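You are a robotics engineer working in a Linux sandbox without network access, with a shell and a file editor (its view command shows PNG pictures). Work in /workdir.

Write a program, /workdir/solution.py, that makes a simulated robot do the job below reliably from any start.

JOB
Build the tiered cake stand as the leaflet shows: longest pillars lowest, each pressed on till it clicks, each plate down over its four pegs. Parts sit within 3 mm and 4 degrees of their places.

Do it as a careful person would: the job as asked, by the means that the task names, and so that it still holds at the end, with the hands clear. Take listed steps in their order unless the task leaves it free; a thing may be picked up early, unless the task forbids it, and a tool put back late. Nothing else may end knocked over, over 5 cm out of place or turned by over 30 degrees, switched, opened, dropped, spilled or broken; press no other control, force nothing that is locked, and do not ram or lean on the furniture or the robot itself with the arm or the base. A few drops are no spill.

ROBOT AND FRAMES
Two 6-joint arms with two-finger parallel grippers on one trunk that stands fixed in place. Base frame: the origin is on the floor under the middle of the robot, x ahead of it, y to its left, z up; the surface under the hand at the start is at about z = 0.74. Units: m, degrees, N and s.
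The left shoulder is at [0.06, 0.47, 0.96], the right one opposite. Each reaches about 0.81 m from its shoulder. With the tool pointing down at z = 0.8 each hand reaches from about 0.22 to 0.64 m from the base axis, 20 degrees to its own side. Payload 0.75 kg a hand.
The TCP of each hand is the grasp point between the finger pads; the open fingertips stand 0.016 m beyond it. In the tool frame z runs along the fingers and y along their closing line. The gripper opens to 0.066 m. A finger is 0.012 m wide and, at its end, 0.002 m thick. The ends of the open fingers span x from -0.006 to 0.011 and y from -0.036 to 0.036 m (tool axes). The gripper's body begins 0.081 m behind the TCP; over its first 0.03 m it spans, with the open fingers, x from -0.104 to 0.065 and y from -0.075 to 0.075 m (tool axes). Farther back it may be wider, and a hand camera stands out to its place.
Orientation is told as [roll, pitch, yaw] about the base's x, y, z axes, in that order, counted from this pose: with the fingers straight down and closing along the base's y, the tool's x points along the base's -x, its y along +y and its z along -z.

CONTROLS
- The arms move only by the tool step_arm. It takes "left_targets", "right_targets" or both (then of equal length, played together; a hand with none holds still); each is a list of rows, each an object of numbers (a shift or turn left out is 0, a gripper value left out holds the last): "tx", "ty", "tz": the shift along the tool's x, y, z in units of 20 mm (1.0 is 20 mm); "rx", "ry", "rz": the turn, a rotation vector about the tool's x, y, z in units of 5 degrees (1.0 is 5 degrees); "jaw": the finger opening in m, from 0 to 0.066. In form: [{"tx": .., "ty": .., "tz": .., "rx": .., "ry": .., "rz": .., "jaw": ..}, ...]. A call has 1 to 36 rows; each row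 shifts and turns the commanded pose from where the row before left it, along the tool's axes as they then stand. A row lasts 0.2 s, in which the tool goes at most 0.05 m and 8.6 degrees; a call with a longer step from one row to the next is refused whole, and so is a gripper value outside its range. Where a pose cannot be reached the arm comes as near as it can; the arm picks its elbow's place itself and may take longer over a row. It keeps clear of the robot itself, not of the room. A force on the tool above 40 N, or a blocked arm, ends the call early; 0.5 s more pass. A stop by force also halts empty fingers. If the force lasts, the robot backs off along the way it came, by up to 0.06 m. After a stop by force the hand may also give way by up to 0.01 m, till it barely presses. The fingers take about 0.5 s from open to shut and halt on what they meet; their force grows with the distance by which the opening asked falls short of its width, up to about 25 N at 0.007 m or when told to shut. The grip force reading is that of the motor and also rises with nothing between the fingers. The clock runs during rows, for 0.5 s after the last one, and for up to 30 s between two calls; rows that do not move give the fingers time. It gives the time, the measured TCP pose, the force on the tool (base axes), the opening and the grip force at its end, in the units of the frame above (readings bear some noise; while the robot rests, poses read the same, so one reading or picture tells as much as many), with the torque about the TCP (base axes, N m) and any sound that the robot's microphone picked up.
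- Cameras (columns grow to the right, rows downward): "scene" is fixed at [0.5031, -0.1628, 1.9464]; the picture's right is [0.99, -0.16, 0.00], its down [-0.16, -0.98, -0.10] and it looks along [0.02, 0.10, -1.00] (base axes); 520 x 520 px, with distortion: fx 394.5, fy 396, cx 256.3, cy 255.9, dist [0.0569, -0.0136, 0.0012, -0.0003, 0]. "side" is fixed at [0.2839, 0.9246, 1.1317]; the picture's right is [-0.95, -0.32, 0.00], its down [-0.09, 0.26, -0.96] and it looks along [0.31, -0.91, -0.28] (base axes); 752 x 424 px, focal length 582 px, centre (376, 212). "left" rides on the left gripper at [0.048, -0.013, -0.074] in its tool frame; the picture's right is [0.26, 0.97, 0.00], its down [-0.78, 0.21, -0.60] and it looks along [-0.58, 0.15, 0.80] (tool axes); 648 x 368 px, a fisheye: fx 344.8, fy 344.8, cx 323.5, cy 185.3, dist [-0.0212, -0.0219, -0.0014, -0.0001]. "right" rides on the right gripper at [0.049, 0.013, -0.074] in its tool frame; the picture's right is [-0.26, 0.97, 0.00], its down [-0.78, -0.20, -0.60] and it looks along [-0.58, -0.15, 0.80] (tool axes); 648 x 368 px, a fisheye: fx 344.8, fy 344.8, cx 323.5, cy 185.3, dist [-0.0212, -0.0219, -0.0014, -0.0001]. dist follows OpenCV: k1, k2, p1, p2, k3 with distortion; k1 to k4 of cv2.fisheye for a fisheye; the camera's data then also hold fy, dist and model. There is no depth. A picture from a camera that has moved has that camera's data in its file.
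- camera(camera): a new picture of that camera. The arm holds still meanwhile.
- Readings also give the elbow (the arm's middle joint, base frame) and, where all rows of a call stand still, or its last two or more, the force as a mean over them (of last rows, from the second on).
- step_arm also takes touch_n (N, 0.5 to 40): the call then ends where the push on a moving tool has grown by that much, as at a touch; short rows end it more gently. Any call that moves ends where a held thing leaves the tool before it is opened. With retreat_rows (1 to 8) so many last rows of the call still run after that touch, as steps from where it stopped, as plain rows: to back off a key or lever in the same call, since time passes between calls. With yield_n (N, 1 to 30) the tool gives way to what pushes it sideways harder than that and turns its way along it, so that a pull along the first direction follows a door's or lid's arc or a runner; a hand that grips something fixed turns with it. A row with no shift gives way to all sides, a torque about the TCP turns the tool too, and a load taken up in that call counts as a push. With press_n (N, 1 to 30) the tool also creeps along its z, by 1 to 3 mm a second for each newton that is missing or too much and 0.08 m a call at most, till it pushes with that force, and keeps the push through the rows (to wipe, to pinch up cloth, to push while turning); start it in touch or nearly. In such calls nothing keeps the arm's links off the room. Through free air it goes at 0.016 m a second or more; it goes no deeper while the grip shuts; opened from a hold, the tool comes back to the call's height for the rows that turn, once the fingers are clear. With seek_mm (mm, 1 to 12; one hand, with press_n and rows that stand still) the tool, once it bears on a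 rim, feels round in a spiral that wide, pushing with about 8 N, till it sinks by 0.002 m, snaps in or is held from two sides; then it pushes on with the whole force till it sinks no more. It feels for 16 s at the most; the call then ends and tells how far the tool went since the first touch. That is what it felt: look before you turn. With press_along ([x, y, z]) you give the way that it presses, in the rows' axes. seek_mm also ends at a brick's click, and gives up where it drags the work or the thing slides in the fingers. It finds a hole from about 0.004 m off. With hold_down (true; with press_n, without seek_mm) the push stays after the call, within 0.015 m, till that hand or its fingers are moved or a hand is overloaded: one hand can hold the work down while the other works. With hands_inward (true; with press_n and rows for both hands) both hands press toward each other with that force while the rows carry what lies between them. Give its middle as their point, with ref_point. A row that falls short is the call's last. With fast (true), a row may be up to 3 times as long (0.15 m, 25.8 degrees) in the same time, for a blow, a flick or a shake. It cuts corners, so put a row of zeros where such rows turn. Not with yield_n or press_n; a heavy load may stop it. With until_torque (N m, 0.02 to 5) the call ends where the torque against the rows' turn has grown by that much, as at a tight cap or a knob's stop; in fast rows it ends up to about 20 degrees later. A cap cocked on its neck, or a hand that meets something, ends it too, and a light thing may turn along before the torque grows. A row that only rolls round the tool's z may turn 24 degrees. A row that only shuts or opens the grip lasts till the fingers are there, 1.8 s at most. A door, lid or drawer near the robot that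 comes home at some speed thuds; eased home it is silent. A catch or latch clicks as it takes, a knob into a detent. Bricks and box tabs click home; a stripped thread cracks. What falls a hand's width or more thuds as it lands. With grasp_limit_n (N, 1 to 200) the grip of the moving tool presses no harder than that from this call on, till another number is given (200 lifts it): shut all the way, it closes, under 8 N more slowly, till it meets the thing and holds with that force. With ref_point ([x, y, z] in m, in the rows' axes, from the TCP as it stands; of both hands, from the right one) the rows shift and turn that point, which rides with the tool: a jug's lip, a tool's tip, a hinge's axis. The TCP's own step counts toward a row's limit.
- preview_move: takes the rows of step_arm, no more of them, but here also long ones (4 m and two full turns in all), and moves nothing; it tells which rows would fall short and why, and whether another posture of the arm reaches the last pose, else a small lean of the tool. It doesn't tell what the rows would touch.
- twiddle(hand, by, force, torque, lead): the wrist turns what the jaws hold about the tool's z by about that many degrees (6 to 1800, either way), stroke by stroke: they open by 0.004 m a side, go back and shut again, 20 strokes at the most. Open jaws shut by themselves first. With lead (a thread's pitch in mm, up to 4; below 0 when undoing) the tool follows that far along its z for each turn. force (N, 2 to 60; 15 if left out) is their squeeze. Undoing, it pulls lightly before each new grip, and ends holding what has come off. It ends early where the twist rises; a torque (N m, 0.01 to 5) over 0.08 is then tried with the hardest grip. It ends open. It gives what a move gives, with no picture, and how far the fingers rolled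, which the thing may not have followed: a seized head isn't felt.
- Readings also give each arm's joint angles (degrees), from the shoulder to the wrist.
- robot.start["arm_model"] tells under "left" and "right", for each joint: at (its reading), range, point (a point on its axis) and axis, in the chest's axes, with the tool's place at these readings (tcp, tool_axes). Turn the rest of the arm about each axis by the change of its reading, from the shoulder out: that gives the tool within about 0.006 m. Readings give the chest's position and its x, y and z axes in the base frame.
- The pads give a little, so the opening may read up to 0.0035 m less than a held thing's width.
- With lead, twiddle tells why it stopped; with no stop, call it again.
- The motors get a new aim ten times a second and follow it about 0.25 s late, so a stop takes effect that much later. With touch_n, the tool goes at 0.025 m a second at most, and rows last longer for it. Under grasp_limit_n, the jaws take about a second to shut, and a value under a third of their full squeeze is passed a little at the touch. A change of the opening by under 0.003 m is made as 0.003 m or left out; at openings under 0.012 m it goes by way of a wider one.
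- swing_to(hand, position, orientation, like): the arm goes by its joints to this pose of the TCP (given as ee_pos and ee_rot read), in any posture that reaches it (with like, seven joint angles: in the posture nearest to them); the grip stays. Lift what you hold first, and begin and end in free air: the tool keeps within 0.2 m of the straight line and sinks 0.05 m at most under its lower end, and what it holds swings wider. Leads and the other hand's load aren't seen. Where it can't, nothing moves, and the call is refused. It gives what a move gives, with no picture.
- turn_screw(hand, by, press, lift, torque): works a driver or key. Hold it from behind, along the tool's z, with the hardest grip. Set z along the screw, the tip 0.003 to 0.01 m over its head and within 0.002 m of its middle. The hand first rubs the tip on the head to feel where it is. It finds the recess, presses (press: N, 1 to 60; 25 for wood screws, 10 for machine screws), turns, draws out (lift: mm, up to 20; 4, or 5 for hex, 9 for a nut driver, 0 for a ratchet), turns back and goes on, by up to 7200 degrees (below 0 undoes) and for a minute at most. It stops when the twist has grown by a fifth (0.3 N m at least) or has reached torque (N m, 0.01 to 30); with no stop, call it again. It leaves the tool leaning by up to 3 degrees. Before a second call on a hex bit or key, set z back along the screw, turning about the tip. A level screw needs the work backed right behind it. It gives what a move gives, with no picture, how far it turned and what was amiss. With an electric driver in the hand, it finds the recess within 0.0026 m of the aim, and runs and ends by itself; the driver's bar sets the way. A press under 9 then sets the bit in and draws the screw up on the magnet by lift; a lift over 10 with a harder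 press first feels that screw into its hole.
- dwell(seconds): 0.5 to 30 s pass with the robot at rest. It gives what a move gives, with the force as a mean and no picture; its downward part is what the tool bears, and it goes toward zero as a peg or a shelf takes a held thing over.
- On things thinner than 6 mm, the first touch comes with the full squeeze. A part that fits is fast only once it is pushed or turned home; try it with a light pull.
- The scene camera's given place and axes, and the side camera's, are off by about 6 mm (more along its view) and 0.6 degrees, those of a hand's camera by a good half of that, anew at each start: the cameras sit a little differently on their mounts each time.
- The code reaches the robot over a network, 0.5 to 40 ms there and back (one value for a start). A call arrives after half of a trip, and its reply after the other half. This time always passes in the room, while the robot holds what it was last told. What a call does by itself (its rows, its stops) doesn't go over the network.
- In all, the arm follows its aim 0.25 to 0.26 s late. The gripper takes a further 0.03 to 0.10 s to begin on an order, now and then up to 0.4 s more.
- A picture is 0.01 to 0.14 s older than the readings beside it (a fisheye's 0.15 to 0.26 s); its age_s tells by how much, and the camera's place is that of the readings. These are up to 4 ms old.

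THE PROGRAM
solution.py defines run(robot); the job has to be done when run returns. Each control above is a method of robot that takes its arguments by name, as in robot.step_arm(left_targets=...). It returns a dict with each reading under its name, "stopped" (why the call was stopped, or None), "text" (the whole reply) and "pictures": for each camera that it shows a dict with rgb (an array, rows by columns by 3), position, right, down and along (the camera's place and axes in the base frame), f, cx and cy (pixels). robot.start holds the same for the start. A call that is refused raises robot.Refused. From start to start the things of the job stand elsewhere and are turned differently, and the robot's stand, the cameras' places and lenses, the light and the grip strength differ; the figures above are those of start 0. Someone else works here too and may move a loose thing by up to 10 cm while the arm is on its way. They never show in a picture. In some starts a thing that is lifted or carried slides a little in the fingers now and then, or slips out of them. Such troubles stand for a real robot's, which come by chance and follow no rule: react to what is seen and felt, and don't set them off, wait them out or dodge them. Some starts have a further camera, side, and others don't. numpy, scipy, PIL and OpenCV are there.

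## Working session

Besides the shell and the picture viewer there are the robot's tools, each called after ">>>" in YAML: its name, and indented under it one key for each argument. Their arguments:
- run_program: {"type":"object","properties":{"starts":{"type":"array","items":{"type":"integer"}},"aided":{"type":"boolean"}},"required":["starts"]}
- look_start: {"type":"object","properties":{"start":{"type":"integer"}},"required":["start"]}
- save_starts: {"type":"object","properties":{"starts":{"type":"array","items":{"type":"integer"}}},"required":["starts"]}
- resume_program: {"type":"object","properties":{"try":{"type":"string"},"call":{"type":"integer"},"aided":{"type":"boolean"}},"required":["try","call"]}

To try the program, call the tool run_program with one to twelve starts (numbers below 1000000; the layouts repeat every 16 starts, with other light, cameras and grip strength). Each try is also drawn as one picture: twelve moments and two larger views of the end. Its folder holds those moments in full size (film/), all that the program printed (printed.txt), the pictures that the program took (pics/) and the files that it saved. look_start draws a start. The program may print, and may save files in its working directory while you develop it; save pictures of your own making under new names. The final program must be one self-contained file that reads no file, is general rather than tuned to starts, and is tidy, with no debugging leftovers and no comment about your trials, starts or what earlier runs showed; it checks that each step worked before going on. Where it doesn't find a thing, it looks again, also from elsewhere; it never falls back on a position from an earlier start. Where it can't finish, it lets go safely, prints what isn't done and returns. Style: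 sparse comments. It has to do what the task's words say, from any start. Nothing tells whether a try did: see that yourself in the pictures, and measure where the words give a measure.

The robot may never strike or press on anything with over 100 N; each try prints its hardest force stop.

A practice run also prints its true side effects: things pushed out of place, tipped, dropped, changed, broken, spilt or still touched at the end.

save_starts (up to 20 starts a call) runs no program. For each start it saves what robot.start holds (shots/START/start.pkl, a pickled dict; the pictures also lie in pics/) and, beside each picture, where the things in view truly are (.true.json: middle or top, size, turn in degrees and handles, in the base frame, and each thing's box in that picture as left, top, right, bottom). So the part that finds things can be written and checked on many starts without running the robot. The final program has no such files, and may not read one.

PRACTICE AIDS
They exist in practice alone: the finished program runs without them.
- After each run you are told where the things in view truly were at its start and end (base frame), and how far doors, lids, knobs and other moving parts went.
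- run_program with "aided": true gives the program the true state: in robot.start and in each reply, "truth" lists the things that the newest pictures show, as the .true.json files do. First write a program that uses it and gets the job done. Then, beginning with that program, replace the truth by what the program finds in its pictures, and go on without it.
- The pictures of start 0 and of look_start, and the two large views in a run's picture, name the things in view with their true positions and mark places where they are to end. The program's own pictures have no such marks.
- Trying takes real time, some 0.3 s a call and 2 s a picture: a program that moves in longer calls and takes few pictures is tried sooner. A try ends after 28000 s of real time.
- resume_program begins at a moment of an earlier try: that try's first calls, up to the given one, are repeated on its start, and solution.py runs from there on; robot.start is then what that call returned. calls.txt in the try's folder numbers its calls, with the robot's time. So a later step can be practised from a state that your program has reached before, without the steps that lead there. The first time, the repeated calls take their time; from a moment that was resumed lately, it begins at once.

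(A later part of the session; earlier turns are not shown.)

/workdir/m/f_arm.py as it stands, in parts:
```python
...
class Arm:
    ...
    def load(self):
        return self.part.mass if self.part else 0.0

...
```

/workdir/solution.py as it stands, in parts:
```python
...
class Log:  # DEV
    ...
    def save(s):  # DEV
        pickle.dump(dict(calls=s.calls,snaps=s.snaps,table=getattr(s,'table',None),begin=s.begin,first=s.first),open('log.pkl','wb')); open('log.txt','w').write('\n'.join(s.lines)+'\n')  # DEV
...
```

```bash
cd /workdir && python3 - <<'E'
import pickle,numpy as np
L=pickle.load(open('runs/021_start42/log.pkl','rb'))
for n in list(range(322,345))+list(range(404,424)):
    c=L['calls'][n-1]; r=c['r']
    t=r.get('truth')
    if t: print(n,c['name'],c['args'].get('camera'),[(x['centre'],x['yaw'],x['tilt']) for x in t if x['name']=='medium pillar' and x['centre'][2]<0.84])
E
grep -n "take right 1" runs/021_start42/log.txt; grep -n "^found" runs/021_start42/log.txt
```

```text
322 step_arm None [([0.521, -0.355, 0.76], 76.0, 91), ([0.516, -0.467, 0.76], 145.0, 91), ([0.496, -0.578, 0.752], 57.0, 91)]
323 step_arm None [([0.521, -0.355, 0.76], 76.0, 91), ([0.516, -0.467, 0.76], 145.0, 91), ([0.496, -0.578, 0.752], 57.0, 91)]
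324 camera right [([0.521, -0.355, 0.76], 76.0, 91), ([0.516, -0.467, 0.76], 145.0, 91), ([0.496, -0.578, 0.752], 57.0, 91)]
325 step_arm None [([0.521, -0.355, 0.76], 76.0, 91), ([0.516, -0.467, 0.76], 145.0, 91), ([0.496, -0.578, 0.752], 57.0, 91)]
326 step_arm None [([0.521, -0.355, 0.76], 76.0, 91), ([0.516, -0.467, 0.76], 145.0, 91), ([0.496, -0.578, 0.752], 57.0, 91)]
327 step_arm None [([0.521, -0.355, 0.76], 76.0, 91), ([0.516, -0.467, 0.76], 145.0, 91), ([0.496, -0.578, 0.752], 57.0, 91)]
328 step_arm None [([0.521, -0.355, 0.76], 76.0, 91), ([0.516, -0.467, 0.76], 145.0, 91), ([0.496, -0.578, 0.752], 57.0, 91)]
329 step_arm None [([0.521, -0.355, 0.76], 76.0, 91), ([0.516, -0.467, 0.76], 145.0, 91), ([0.496, -0.578, 0.752], 57.0, 91)]
330 step_arm None [([0.521, -0.355, 0.76], 76.0, 91), ([0.517, -0.467, 0.761], 151.0, 91), ([0.496, -0.578, 0.752], 57.0, 91)]
331 step_arm None [([0.521, -0.355, 0.76], 76.0, 91), ([0.521, -0.495, 0.76], -173.0, 90), ([0.496, -0.578, 0.752], 57.0, 91)]
332 step_arm None [([0.521, -0.355, 0.76], 76.0, 91), ([0.521, -0.495, 0.76], -173.0, 90), ([0.496, -0.578, 0.752], 57.0, 91)]
333 step_arm None [([0.521, -0.355, 0.76], 76.0, 91), ([0.521, -0.495, 0.76], -173.0, 90), ([0.496, -0.578, 0.752], 57.0, 91)]
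334 step_arm None [([0.521, -0.355, 0.76], 76.0, 91), ([0.521, -0.495, 0.76], -173.0, 90), ([0.496, -0.578, 0.752], 57.0, 91)]
335 step_arm None [([0.521, -0.355, 0.76], 76.0, 91), ([0.521, -0.495, 0.76], -173.0, 90), ([0.496, -0.578, 0.752], 57.0, 91)]
336 swing_to None [([0.521, -0.355, 0.76], 76.0, 91), ([0.521, -0.495, 0.76], -173.0, 90), ([0.496, -0.578, 0.752], 57.0, 91)]
337 camera scene [([0.521, -0.355, 0.76], 76.0, 91), ([0.521, -0.495, 0.76], -173.0, 90), ([0.496, -0.578, 0.752], 57.0, 91)]
338 step_arm None [([0.521, -0.355, 0.76], 76.0, 91), ([0.521, -0.495, 0.76], -173.0, 90), ([0.496, -0.578, 0.752], 57.0, 91)]
339 camera right [([0.521, -0.355, 0.76], 76.0, 91), ([0.521, -0.495, 0.76], -173.0, 90), ([0.496, -0.578, 0.752], 57.0, 91)]
340 step_arm None [([0.521, -0.355, 0.76], 76.0, 91), ([0.521, -0.495, 0.76], -173.0, 90), ([0.496, -0.578, 0.752], 57.0, 91)]
341 camera right [([0.521, -0.355, 0.76], 76.0, 91), ([0.521, -0.495, 0.76], -173.0, 90), ([0.496, -0.578, 0.752], 57.0, 91)]
342 step_arm None [([0.521, -0.355, 0.76], 76.0, 91), ([0.521, -0.495, 0.76], -173.0, 90), ([0.496, -0.578, 0.752], 57.0, 91)]
343 camera right [([0.521, -0.355, 0.76], 76.0, 91), ([0.521, -0.495, 0.76], -173.0, 90), ([0.496, -0.578, 0.752], 57.0, 91)]
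344 step_arm None [([0.521, -0.355, 0.76], 76.0, 91), ([0.521, -0.495, 0.76], -173.0, 90), ([0.496, -0.578, 0.752], 57.0, 91)]
404 step_arm None [([0.521, -0.355, 0.76], 76.0, 91)]
405 step_arm None [([0.521, -0.355, 0.76], 76.0, 91)]
406 camera right [([0.521, -0.355, 0.76], 76.0, 91)]
407 step_arm None [([0.521, -0.355, 0.76], 76.0, 91)]
408 step_arm None [([0.521, -0.355, 0.76], 76.0, 91)]
409 step_arm None [([0.521, -0.355, 0.76], 76.0, 91)]
410 step_arm None [([0.521, -0.355, 0.76], 76.0, 91)]
411 step_arm None [([0.521, -0.356, 0.76], 77.0, 90)]
412 step_arm None [([0.494, -0.347, 0.76], 87.0, 90)]
413 step_arm None [([0.494, -0.347, 0.76], 87.0, 90)]
414 step_arm None [([0.494, -0.347, 0.76], 87.0, 90)]
415 step_arm None [([0.494, -0.347, 0.76], 87.0, 90)]
416 step_arm None [([0.494, -0.347, 0.76], 87.0, 90)]
417 swing_to None [([0.494, -0.347, 0.76], 87.0, 90)]
418 camera scene [([0.494, -0.347, 0.76], 87.0, 90)]
419 step_arm None [([0.494, -0.347, 0.76], 87.0, 90)]
420 camera right [([0.494, -0.347, 0.76], 87.0, 90)]
421 step_arm None [([0.494, -0.347, 0.76], 87.0, 90)]
422 camera right [([0.494, -0.347, 0.76], 87.0, 90)]
423 step_arm None [([0.494, -0.347, 0.76], 87.0, 90)]
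267:take right 1 cost 0.2 [ 0.504 -0.291  0.749] angle 50 0.044 
289:take right 1 cost 0.2 [ 0.511 -0.501  0.761] angle 50 0.044 
313:take right 1 cost 0.2 [ 0.523 -0.529  0.761] angle 50 0.044 
341:take right 1 cost 0.8 [ 0.521 -0.597  0.753] angle 50 0.032 
361:take right 1 cost 0.8 [ 0.486 -0.347  0.761] angle 60 0.044 
384:take right 1 cost 0.9 [ 0.458 -0.346  0.761] angle 55 0.044 
39:found 2S(0.585 0.210 0.773|2.75) 2L(0.625 0.354 0.762|1.15) 2L(0.641 0.113 0.757|1.01) 2L(0.519 0.170 0.761|1.15)
40:found 1L(0.515 -0.352 0.761|1.05) 0L(0.566 -0.525 0.757|1.05) 1S(0.505 -0.286 0.780|1.71) 1L(0.495 -0.581 0.752|1.12) 0L(0.625 -0.549 0.752|1.11) 0S(0.561 -0.407 0.786|1.36) 1L(0.513 -0.467 0.760|1.09) 0S(0.561 -0.287 0.786|1.64)
154:found 0L(0.567 -0.527 0.758|1.08) 1L(0.496 -0.581 0.753|1.14) 1L(0.515 -0.355 0.761|1.15) 1S(0.504 -0.291 0.779|1.49) 1L(0.513 -0.471 0.760|1.05) 0L(0.626 -0.549 0.752|1.13) 0L(0.628 -0.223 0.752|1.07)
310:found 1L(0.515 -0.355 0.761|1.04) 1L(0.496 -0.581 0.753|1.07) 1L(0.519 -0.499 0.761|1.17)
381:found 1L(0.488 -0.347 0.761|1.22)
476:found 2S(0.585 0.212 0.772|2.22) 2L(0.625 0.356 0.762|1.18) 2L(0.641 0.114 0.757|1.23) 2L(0.525 0.173 0.760|1.21)
```

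```bash
cd /workdir && python3 - <<'E'
import pickle,numpy as np
L=pickle.load(open('runs/024_start46/log.pkl','rb'))
for n in list(range(139,150)):
    c=L['calls'][n-1]; r=c['r']
    t=r.get('truth')
    if t: print(n,c['name'],r.get('clock'),[(x['centre'],x['yaw'],x['tilt']) for x in t if x['name']=='long pillar' and x['centre'][1]<-0.2])
print(L['calls'][142]['r']['text'])
E
cat runs/024_start46/printed.txt | head; ls runs/024_start46/pics/*scene.png
```

```text
139 step_arm 251.9 [([0.382, -0.438, 0.752], -99.0, 90)]
140 step_arm 253.9 [([0.382, -0.438, 0.752], -99.0, 90)]
141 step_arm 255.6 [([0.382, -0.438, 0.752], -99.0, 90)]
142 step_arm 256.5 [([0.383, -0.438, 0.752], -98.0, 90)]
143 step_arm 260.0 [([0.34, -0.366, 0.015], 117.0, 90)]
144 step_arm 260.9 [([0.335, -0.368, 0.012], 117.0, 90)]
145 step_arm 261.8 [([0.335, -0.368, 0.012], 117.0, 90)]
146 step_arm 263.1 [([0.335, -0.368, 0.012], 117.0, 90)]
147 step_arm 267.1 [([0.335, -0.368, 0.012], 117.0, 90)]
148 swing_to 267.8 [([0.335, -0.368, 0.012], 117.0, 90)]
149 camera None [([0.335, -0.368, 0.012], 117.0, 90)]
clock: 260.0
left_ee_pos: [0.408, 0.5959, 1.1764]
left_ee_rot: [-0.4, -11.2, 19.8]
left_contact_force: [0.1, 0.4, -0.5]
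left_ft_torque: [0.0, 0.0, -0.01]
left_opening: 0.066
left_finger_force: 0.2
left_joint angles: [-20.2, -1.3, 0.0, 69.6, 0.4, 100.6, -0.3]
left_elbow: [0.1088, 0.488, 1.261]
right_ee_pos: [0.3681, -0.4358, 0.8601]
right_ee_rot: [0.0, 16.6, -10.7]
right_contact_force: [1.2, -0.2, 0.0]
right_ft_torque: [-0.07, 0.17, 0.05]
right_opening: 0.0
right_finger_force: 21.9
right_joint angles: [3.8, 13.8, 0.0, 114.4, 4.4, 68.0, 12.2]
right_elbow: [0.1891, -0.462, 1.237]
right joints allow a turn about the tool's z of: [160.0, -180.0]
chest position: [0.0001, -0.0001, 0.9601]
chest axes: [[1.0, 0.0, 0.0], [0.0, 1.0, 0.0], [0.0, 0.0, 1.0]]
heard: thud
stopped in row 13 (right hand): the held thing left the tool; the commanded pose is now the measured one
Trying again: the right arm was stopped: stopped in row 13 (right hand): the held thing left the tool; the commanded pose is now the measured one
Trying again: no long pillar is to be found
Trying again: no long pillar is to be found
Trying again: no long pillar is to be found
Trying again: no long pillar is to be found
Trying again: no long pillar is to be found
Trying again: no long pillar is to be found
runs/024_start46/pics/000_scene.png
runs/024_start46/pics/006_scene.png
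runs/024_start46/pics/179_scene.png
runs/024_start46/pics/197_scene.png
runs/024_start46/pics/215_scene.png
runs/024_start46/pics/232_scene.png
runs/024_start46/pics/246_scene.png
runs/024_start46/pics/259_scene.png
runs/024_start46/pics/278_scene.png
runs/024_start46/pics/296_scene.png
runs/024_start46/pics/310_scene.png
runs/024_start46/pics/322_scene.png
runs/024_start46/pics/340_scene.png
runs/024_start46/pics/357_scene.png
```

```bash
cd /workdir && cp solution.py sol_dev_024.py && cat > t/exp_slip.py <<'E'
import pickle, numpy as np
LIMIT=None
def run(robot):
    L=pickle.load(open('/workdir/runs/024_start46/log.pkl','rb'))
    def show(r): print(r['clock'],r['right_opening'],r['right_finger_force'],r['right_ee_pos'],r.get('heard'),r['stopped'],[(x['centre'],x['yaw'],x['tilt']) for x in r.get('truth') or [] if x['name']=='long pillar' and x['centre'][1]<-0.2])
    extra={} if LIMIT is None else dict(grasp_limit_n=LIMIT)
    show(robot.step_arm(**L['calls'][141]['args'],**extra))
    if LIMIT: show(robot.dwell(seconds=0.5))
    show(robot.step_arm(**L['calls'][142]['args']))
    show(robot.dwell(seconds=1))
E
sed 's/^LIMIT=None/LIMIT=10/' t/exp_slip.py > solution.py
```

```text
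(no output)
```

>>> resume_program:
  try: "024_start46"
  call: 141
  aided: true

```text
start 46: the program ran to its end; ended at 263 s after 4 calls; force stops 0; side effects: cs pillar02 on the floor; picture: runs/025_start46/film.png
truly, at the start (base frame, m): cake stand base middle [0.478, 0.049, 0.754], turned 1.0 degrees; large cake plate middle [0.553, -0.27, 0.759], turned -90.0 degrees; medium cake plate middle [0.579, 0.337, 0.759], turned -92.0 degrees; small cake plate middle [0.42, 0.41, 0.77], turned -92.0 degrees; long pillar middle [0.423, -0.18, 0.789], turned -90.0 degrees; long pillar middle [0.422, -0.24, 0.789], turned -90.0 degrees; long pillar middle [0.382, -0.438, 0.752], turned -99.0 degrees; long pillar middle [0.439, -0.416, 0.757], turned -3.0 degrees; medium pillar middle [0.367, -0.18, 0.782], turned -90.0 degrees; medium pillar middle [0.366, -0.24, 0.782], turned -90.0 degrees; medium pillar middle [0.366, -0.3, 0.782], turned -90.0 degrees; medium pillar middle [0.385, -0.37, 0.76], turned 105.0 degrees; short pillar middle [0.372, 0.312, 0.76], turned -138.0 degrees; short pillar middle [0.47, 0.249, 0.76], turned 86.0 degrees; short pillar middle [0.55, 0.456, 0.76], turned 179.0 degrees; short pillar middle [0.327, 0.214, 0.752], turned 92.0 degrees
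truly, at the end (base frame, m): cake stand base middle [0.473, 0.03, 0.754], turned 3.0 degrees; large cake plate middle [0.553, -0.27, 0.759], turned -90.0 degrees; medium cake plate middle [0.579, 0.337, 0.759], turned -92.0 degrees; small cake plate middle [0.42, 0.41, 0.77], turned -92.0 degrees; long pillar middle [0.419, 0.078, 0.799], turned -108.0 degrees; long pillar middle [0.521, 0.084, 0.799], turned -156.0 degrees; long pillar middle [0.391, -0.363, 0.012], turned -61.0 degrees; long pillar middle [0.527, -0.018, 0.799], turned -111.0 degrees; medium pillar middle [0.367, -0.18, 0.782], turned -90.0 degrees; medium pillar middle [0.367, -0.24, 0.782], turned -90.0 degrees; medium pillar middle [0.366, -0.3, 0.782], turned -90.0 degrees; medium pillar middle [0.385, -0.37, 0.76], turned 105.0 degrees; short pillar middle [0.372, 0.312, 0.76], turned -138.0 degrees; short pillar middle [0.47, 0.249, 0.76], turned 86.0 degrees; short pillar middle [0.55, 0.456, 0.76], turned 179.0 degrees; short pillar middle [0.327, 0.214, 0.752], turned 92.0 degrees
257.3 0.0175 8.3 [0.3696, -0.4358, 0.7613] None None [([0.383, -0.438, 0.752], -99.0, 90)]
258.3 0.0175 8.1 [0.3697, -0.4359, 0.7614] None None [([0.383, -0.438, 0.752], -99.0, 90)]
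261.9 0.0 0.1 [0.3686, -0.4364, 0.8611] thud stopped in row 13 (right hand): the held thing left the tool; the commanded pose is now the measured one [([0.37, -0.374, 0.036], -65.0, 85)]
263.4 0.0 0.0 [0.3686, -0.4364, 0.8611] None None [([0.391, -0.363, 0.012], -61.0, 90)]
```

```bash
cd /workdir && cp sol_dev_024.py solution.py && python3 - <<'E'
from PIL import Image
a=Image.open('runs/024_start46/pics/000_side.png').convert('RGB'); b=Image.open('runs/024_start46/pics/179_scene.png').convert('RGB')
import glob
print(sorted(glob.glob('runs/024_start46/pics/1[5-9]*right.png')))
c=Image.open('runs/024_start46/pics/167_right.png').convert('RGB') if glob.glob('runs/024_start46/pics/167_right.png') else None
W=Image.new('RGB',(752+520,800)); W.paste(a,(0,0)); W.paste(b,(752,0))
f=[x for x in sorted(glob.glob('runs/024_start46/pics/*right.png')) if int(x.split('/')[-1][:3])<179][-1]; print(f)
W.paste(Image.open(f),(0,430)); W.save('v/a.png')
E
```

```text
['runs/024_start46/pics/165_right.png', 'runs/024_start46/pics/181_right.png', 'runs/024_start46/pics/183_right.png', 'runs/024_start46/pics/185_right.png', 'runs/024_start46/pics/188_right.png', 'runs/024_start46/pics/190_right.png', 'runs/024_start46/pics/192_right.png', 'runs/024_start46/pics/194_right.png']
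runs/024_start46/pics/165_right.png
```

View /workdir/v/a.png

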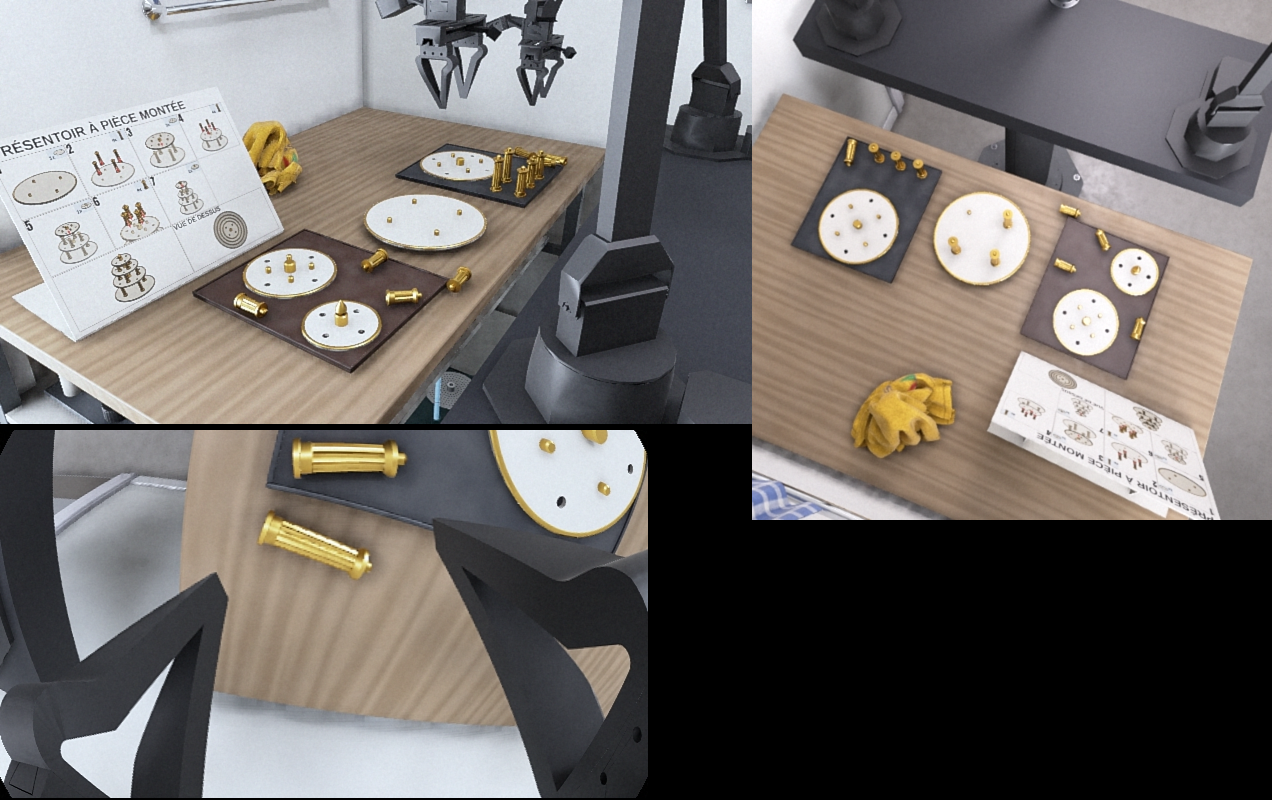

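```bash
cd /workdir && cat > t/exp_slip2.py <<'E'
import pickle, numpy as np
from scipy.spatial.transform import Rotation
def run(robot):
    L=pickle.load(open('/workdir/runs/024_start46/log.pkl','rb'))
    def show(r): print(r['clock'],r['right_opening'],r['right_finger_force'],r['right_ee_pos'],r.get('heard'),r['stopped'],[(x['centre'],x['yaw'],x['tilt']) for x in r.get('truth') or [] if x['name']=='long pillar' and x['centre'][1]<-0.2]); return r
    r=show(robot.step_arm(**L['calls'][141]['args']))
    R=Rotation.from_euler('xyz',r['right_ee_rot'],degrees=True).as_matrix()@np.diag([-1,1,-1])
    def rows(shift,n): return [dict(zip(('tx','ty','tz'),map(float,R.T@np.array(shift)/n/0.02))) for _ in range(n)]
    show(robot.step_arm(right_targets=rows([0,0,0.03],4)+rows([0.09,0,0.082],10)+rows([0,0,0],2)))
    show(robot.dwell(seconds=1))
E
cp t/exp_slip2.py solution.py
```

```text
(no output)
```

>>> resume_program:
  try: "024_start46"
  call: 141
  aided: true

```text
start 46: the program ran to its end; ended at 262 s after 3 calls; force stops 0; side effects: cs pillar02 is still touched; picture: runs/026_start46/film.png
truly, at the start (base frame, m): cake stand base middle [0.478, 0.049, 0.754], turned 1.0 degrees; large cake plate middle [0.553, -0.27, 0.759], turned -90.0 degrees; medium cake plate middle [0.579, 0.337, 0.759], turned -92.0 degrees; small cake plate middle [0.42, 0.41, 0.77], turned -92.0 degrees; long pillar middle [0.423, -0.18, 0.789], turned -90.0 degrees; long pillar middle [0.422, -0.24, 0.789], turned -90.0 degrees; long pillar middle [0.382, -0.438, 0.752], turned -99.0 degrees; long pillar middle [0.439, -0.416, 0.757], turned -3.0 degrees; medium pillar middle [0.367, -0.18, 0.782], turned -90.0 degrees; medium pillar middle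 [0.366, -0.24, 0.782], turned -90.0 degrees; medium pillar middle [0.366, -0.3, 0.782], turned -90.0 degrees; medium pillar middle [0.385, -0.37, 0.76], turned 105.0 degrees; short pillar middle [0.372, 0.312, 0.76], turned -138.0 degrees; short pillar middle [0.47, 0.249, 0.76], turned 86.0 degrees; short pillar middle [0.55, 0.456, 0.76], turned 179.0 degrees; short pillar middle [0.327, 0.214, 0.752], turned 92.0 degrees
truly, at the end (base frame, m): cake stand base middle [0.473, 0.03, 0.754], turned 3.0 degrees; large cake plate middle [0.553, -0.27, 0.759], turned -90.0 degrees; medium cake plate middle [0.579, 0.337, 0.759], turned -92.0 degrees; small cake plate middle [0.42, 0.41, 0.77], turned -92.0 degrees; long pillar middle [0.419, 0.078, 0.799], turned -108.0 degrees; long pillar middle [0.521, 0.084, 0.799], turned -156.0 degrees; long pillar middle [0.473, -0.438, 0.862], turned -98.0 degrees; long pillar middle [0.527, -0.018, 0.799], turned -111.0 degrees; medium pillar middle [0.367, -0.18, 0.782], turned -90.0 degrees; medium pillar middle [0.367, -0.24, 0.782], turned -90.0 degrees; medium pillar middle [0.366, -0.3, 0.782], turned -90.0 degrees; medium pillar middle [0.385, -0.37, 0.76], turned 105.0 degrees; short pillar middle [0.372, 0.312, 0.76], turned -138.0 degrees; short pillar middle [0.47, 0.249, 0.76], turned 86.0 degrees; short pillar middle [0.55, 0.456, 0.76], turned 179.0 degrees; short pillar middle [0.327, 0.214, 0.752], turned 92.0 degrees
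256.5 0.0173 28.0 [0.3689, -0.436, 0.7615] None None [([0.383, -0.438, 0.752], -98.0, 90)]
260.2 0.0173 27.8 [0.4585, -0.436, 0.871] None None [([0.473, -0.438, 0.862], -98.0, 90)]
261.7 0.0173 27.7 [0.4587, -0.436, 0.8711] None None [([0.473, -0.438, 0.862], -98.0, 90)]
```

```bash
cd /workdir && cp sol_dev_024.py solution.py && cp -r m m_024 && cat t/sub.py && cat m/a_geom.py m/b_parts.py
```

```text
def sub(f,*pairs):
    s=open('/workdir/m/'+f).read()
    for a,b in pairs:
        assert s.count(a)==1,(f,a,s.count(a)); s=s.replace(a,b)
    open('/workdir/m/'+f,'w').write(s)
"""Builds the tiered cake stand.

The hand cameras track the plates, which also calibrates the soft arms as they work. Each part is
looked at again just before it is taken, and each step is checked before the next one begins.
"""
import contextlib
import functools
import itertools
from collections import namedtuple

import cv2
import numpy as np
from scipy import ndimage
from scipy.spatial.transform import Rotation

rad = np.radians
norm = np.linalg.norm
UP = np.array([0.0, 0.0, 1.0])
DOWN_POSE = np.diag([-1.0, 1.0, -1.0])
TABLE = 0.740


class Trouble(Exception):
    """A step did not work."""


# ---------------------------------------------------------------- geometry

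def rot(axis, angle):
    c, s = np.cos(angle), np.sin(angle)
    i, j = (axis + 1) % 3, (axis + 2) % 3
    R = np.eye(3)
    R[i, i], R[j, j], R[j, i], R[i, j] = c, c, s, -s
    return R


def spin(vector):
    return cv2.Rodrigues(np.array(vector, float))[0]


def turn_between(A, B):
    """The rotation vector that takes pose A to pose B, in A's axes."""
    return Rotation.from_matrix(A[:3, :3].T @ B[:3, :3]).as_rotvec()


def pose(R=None, p=(0, 0, 0)):
    M = np.eye(4)
    M[:3, 3] = p
    if R is not None:
        M[:3, :3] = R
    return M


def inverse(M):
    return pose(M[:3, :3].T, -M[:3, :3].T @ M[:3, 3])


def moved(M, shift):
    return pose(M[:3, :3], M[:3, 3] + shift)


def apply(M, points):
    return np.asarray(points) @ M[:3, :3].T + M[:3, 3]


def unit(v):
    return v / (norm(v, axis=-1, keepdims=True) + 1e-12)


def ring(radius, count, z=0.0, phase=0.0):
    a = phase + np.arange(count) * 2 * np.pi / count
    return np.stack([radius * np.cos(a), radius * np.sin(a), np.full(count, z)], 1)


def along(axis, p):
    """A pose at p whose z is the given axis."""
    z = unit(np.asarray(axis, float))
    x = unit(np.cross([0, 1, 0] if abs(z[2]) > 0.7 else UP, z))
    return pose(np.stack([x, np.cross(z, x), z], 1), p)


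def twists(axes, points):
    axes = np.asarray(axes, float)
    return np.hstack([np.cross(points, axes), axes]).T


def free_twists(axes, point):
    """Three shifts along and three turns about the given axes."""
    return np.hstack([np.vstack([axes.T, np.zeros((3, 3))]), twists(axes, point)])


def cylinder_gaps(points, cylinders):
    """Signed distances, points by cylinders (rows of foot, axis, length, radius)."""
    foot, axis, length, radius = cylinders[:, :3], cylinders[:, 3:6], cylinders[:, 6], cylinders[:, 7]
    h = points @ axis.T - (foot * axis).sum(1)
    square = (points ** 2).sum(1)[:, None] - 2 * points @ foot.T + (foot ** 2).sum(1)
    out = np.sqrt(np.maximum(square - h * h, 0)) - radius
    past = np.maximum(-h, h - length)
    return np.hypot(np.maximum(out, 0), np.maximum(past, 0)) + np.minimum(np.maximum(out, past), 0)


def cylinder_hits(eye, rays, cylinders):
    """How far each ray goes before it meets a cylinder."""
    if not len(cylinders):
        return np.full(len(rays), np.inf)
    offset, axis = eye - cylinders[:, :3], cylinders[:, 3:6]
    h, dh = (offset * axis).sum(1), rays @ axis.T + 1e-9
    a, b = np.maximum(1 - dh * dh, 1e-9), rays @ offset.T - h * dh
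    root = b * b - a * ((offset ** 2).sum(1) - h * h - cylinders[:, 7] ** 2)
    half = np.sqrt(np.maximum(root, 0))
    ends = -h / dh, (cylinders[:, 6] - h) / dh
    near = np.maximum((-b - half) / a, np.minimum(*ends))
    far = np.minimum((-b + half) / a, np.maximum(*ends))
    return np.where((root > 0) & (near < far) & (near > 0), near, np.inf).min(1)


# ---------------------------------------------------------------- the arms' build

UPPER_ARM, ELBOW_BEND, FOREARM, HAND = 0.30583, rad(11.21), 0.3, 0.1998
JOINT_LOW = rad([-172, -101, 24, -172, -102, -172])
JOINT_HIGH = rad([172, 67, 175, 172, 123, 172])
SIDES = {"right": 1, "left": -1}


def shoulder(side):
    return np.array([0.06, -0.47 * SIDES[side], 0.96])


def chain(side, q):
    """The tool's pose, and each joint's axis and a point on it."""
    s, top = SIDES[side], shoulder(side)
    upper = rot(2, s * q[0]) @ rot(1, q[1])
    elbow = top + upper @ [np.sin(ELBOW_BEND), 0, np.cos(ELBOW_BEND)] * UPPER_ARM
    fore = upper @ rot(1, q[2])
    wrist = elbow + fore[:, 2] * FOREARM
    rolled = fore @ rot(2, s * q[3])
    hand = rolled @ rot(1, q[4]) @ rot(2, s * q[5])
    axes = np.array([s * UP, upper[:, 1], upper[:, 1], s * fore[:, 2], rolled[:, 1], s * hand[:, 2]])
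    return pose(hand, wrist + hand[:, 2] * HAND), axes, np.array([top, top, elbow, wrist, wrist, wrist])


def forward(side, q):
    return chain(side, q)[0]


def postures(side, M):
    """The joint angles that give a tool pose, one set for each flip of the wrist."""
    s = SIDES[side]
    w = M[:3, 3] - M[:3, 2] * HAND - shoulder(side)
    c = (w @ w - UPPER_ARM ** 2 - FOREARM ** 2) / (2 * UPPER_ARM * FOREARM)
    if abs(c) > 1:
        return []
    bend, yaw = np.arccos(c), np.arctan2(w[1], w[0])
    lean = np.arctan2(np.hypot(w[0], w[1]), w[2]) - np.arctan2(FOREARM * np.sin(bend), UPPER_ARM + FOREARM * c)
    W = (rot(2, yaw) @ rot(1, lean + bend)).T @ M[:3, :3]
    return [np.array([s * yaw, lean - ELBOW_BEND, bend + ELBOW_BEND, s * np.arctan2(k * W[1, 2], k * W[0, 2]),
                      k * np.arccos(np.clip(W[2, 2], -1, 1)), s * np.arctan2(k * W[2, 1], -k * W[2, 0])])
            for k in (1, -1)]


def weight_torques(side, q, load=0.0):
    M, axes, points = chain(side, q)
    top, elbow, wrist = points[1:4]
    masses = [(0.8, 0.3 * top + 0.7 * elbow), (0.73, 0.4 * elbow + 0.6 * wrist),
              (0.72, apply(M, [-0.01, 0, -0.13])), (load, M[:3, 3])]
    torques = np.zeros(6)
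    for last, (mass, centre) in zip((2, 3, 6, 6), masses):
        lever = centre - points[:last]
        torques[:last] += 9.81 * mass * (lever[:, 0] * axes[:last, 1] - lever[:, 1] * axes[:last, 0])
    return torques


def tool_axes(heading, tilt, roll):
    """Fingers tilted from straight down toward a heading; with roll 0 the camera is underneath."""
    return rot(2, heading) @ rot(1, -tilt) @ DOWN_POSE @ rot(2, roll)


def heading_of(M):
    return np.arctan2(M[1, 2], M[0, 2])


FINGER_X = 0.0034


def finger_hulls(jaw):
    """Corners of each finger's wedge and knuckle, in the tool's axes."""
    wedge = [(0.005, 0, 0.002, 0.016), (0.0185, 0.001, 0.023, -0.043)]
    knuckle = wedge[1:] + [(0.026, 0.004, 0.024, -0.049), (0.028, 0.004, 0.024, -0.057), (0.021, 0.003, 0.028, -0.075)]
    return [np.array([(FINGER_X + sx * x, sy * (jaw / 2 + y), z) for x, *ys, z in part for sx in (1, -1) for y in ys])
            for part in (wedge, knuckle) for sy in (1, -1)]


# ---------------------------------------------------------------- the parts

PEG_RADIUS, PEG_HEIGHT, KNOB_RADIUS, KNOB_HEIGHT, COLLAR, SHAFT = 0.0045, 0.010, 0.009, 0.017, 0.012, 0.0088
PILLAR_NAMES = "long", "medium", "short"
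PILLAR_BODY = 0.074, 0.060, 0.046
Shape = namedtuple("Shape", "name radius white thickness holes pegs knob")
SHAPES = (Shape("base", 0.120, 0.1158, 0.018, 0, 0.072, 0),
          Shape("large plate", 0.098, 0.0938, 0.005, 0.072, 0.054, KNOB_HEIGHT),
          Shape("medium plate", 0.078, 0.0738, 0.005, 0.054, 0.036, KNOB_HEIGHT),
          Shape("small plate", 0.058, 0.0538, 0.005, 0.036, 0, 0.039))


def upright(M, pieces):
    """Cylinder rows for pieces (x, y, bottom, top, radius) of a part at pose M."""
    pieces = np.array(pieces, float)
    return np.column_stack([apply(M, pieces[:, :3]), np.tile(M[:3, 2], (len(pieces), 1)),
                            pieces[:, 3] - pieces[:, 2], pieces[:, 4]])


class Pillar:
    """Its pose lies in the middle of its foot, with z toward its peg."""

    def __init__(self, tier, M):
        self.tier, self.M, self.mass, self.moves = tier, M, 0.02, 0
        self.rivals = []

    @property
    def body(self):
        return PILLAR_BODY[self.tier]

    @property
    def middle(self):
        return apply(self.M, UP * self.body / 2)

    @property
    def standing(self):
        return abs(self.M[2, 2]) > 0.7

    def cylinders(self, M=None):
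        top = self.body
        return upright(self.M if M is None else M,
                       [(0, 0, 0, top - 0.001, SHAFT), (0, 0, 0, 0.003, COLLAR),
                        (0, 0, top - 0.0035, top - 0.0006, COLLAR - 0.0002), (0, 0, top - 0.001, top + 0.0062, 0.0037)])


class Plate:
    """Its pose lies in the middle of its top face; holes lie on its axes, pegs between them."""

    def __init__(self, level):
        self.level, self.shape, self.M = level, SHAPES[level], None
        self.mass = 15 * self.shape.radius ** 2
        self.holes = ring(self.shape.holes, 4 if self.shape.holes else 0)
        self.pegs = ring(self.shape.pegs, 4 if self.shape.pegs else 0, phase=np.pi / 4)
        self.filled = set()
        self.placed, self.seat = level == 0, None
        self.turn_known = self.unsettled = False

    def pillars(self):
        return [Pillar(self.level, self.M @ pose(p=self.pegs[i])) for i in sorted(self.filled)]

    def cylinders(self, M=None):
        shape = self.shape
        pieces = [(0, 0, -shape.thickness, 0, shape.radius)]
        pieces += [(x, y, 0, PEG_HEIGHT, PEG_RADIUS) for x, y, _ in self.pegs]
        pieces += [(0, 0, 0, shape.knob, KNOB_RADIUS)] if shape.knob else []
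        return upright(self.M if M is None else M, pieces)


def floor_at(plates, points):
    """The height of whatever a pillar at each of these points would lie on."""
    heights = [np.where(norm(points[..., :2] - plate.M[:2, 3], axis=-1) < plate.shape.radius, plate.M[2, 3], 0)
               for plate in plates]
    return np.maximum(np.max(heights, 0), TABLE + 0.005)


def solids(things):
    return np.vstack([np.zeros((0, 8))] + [thing.cylinders() for thing in things])
```

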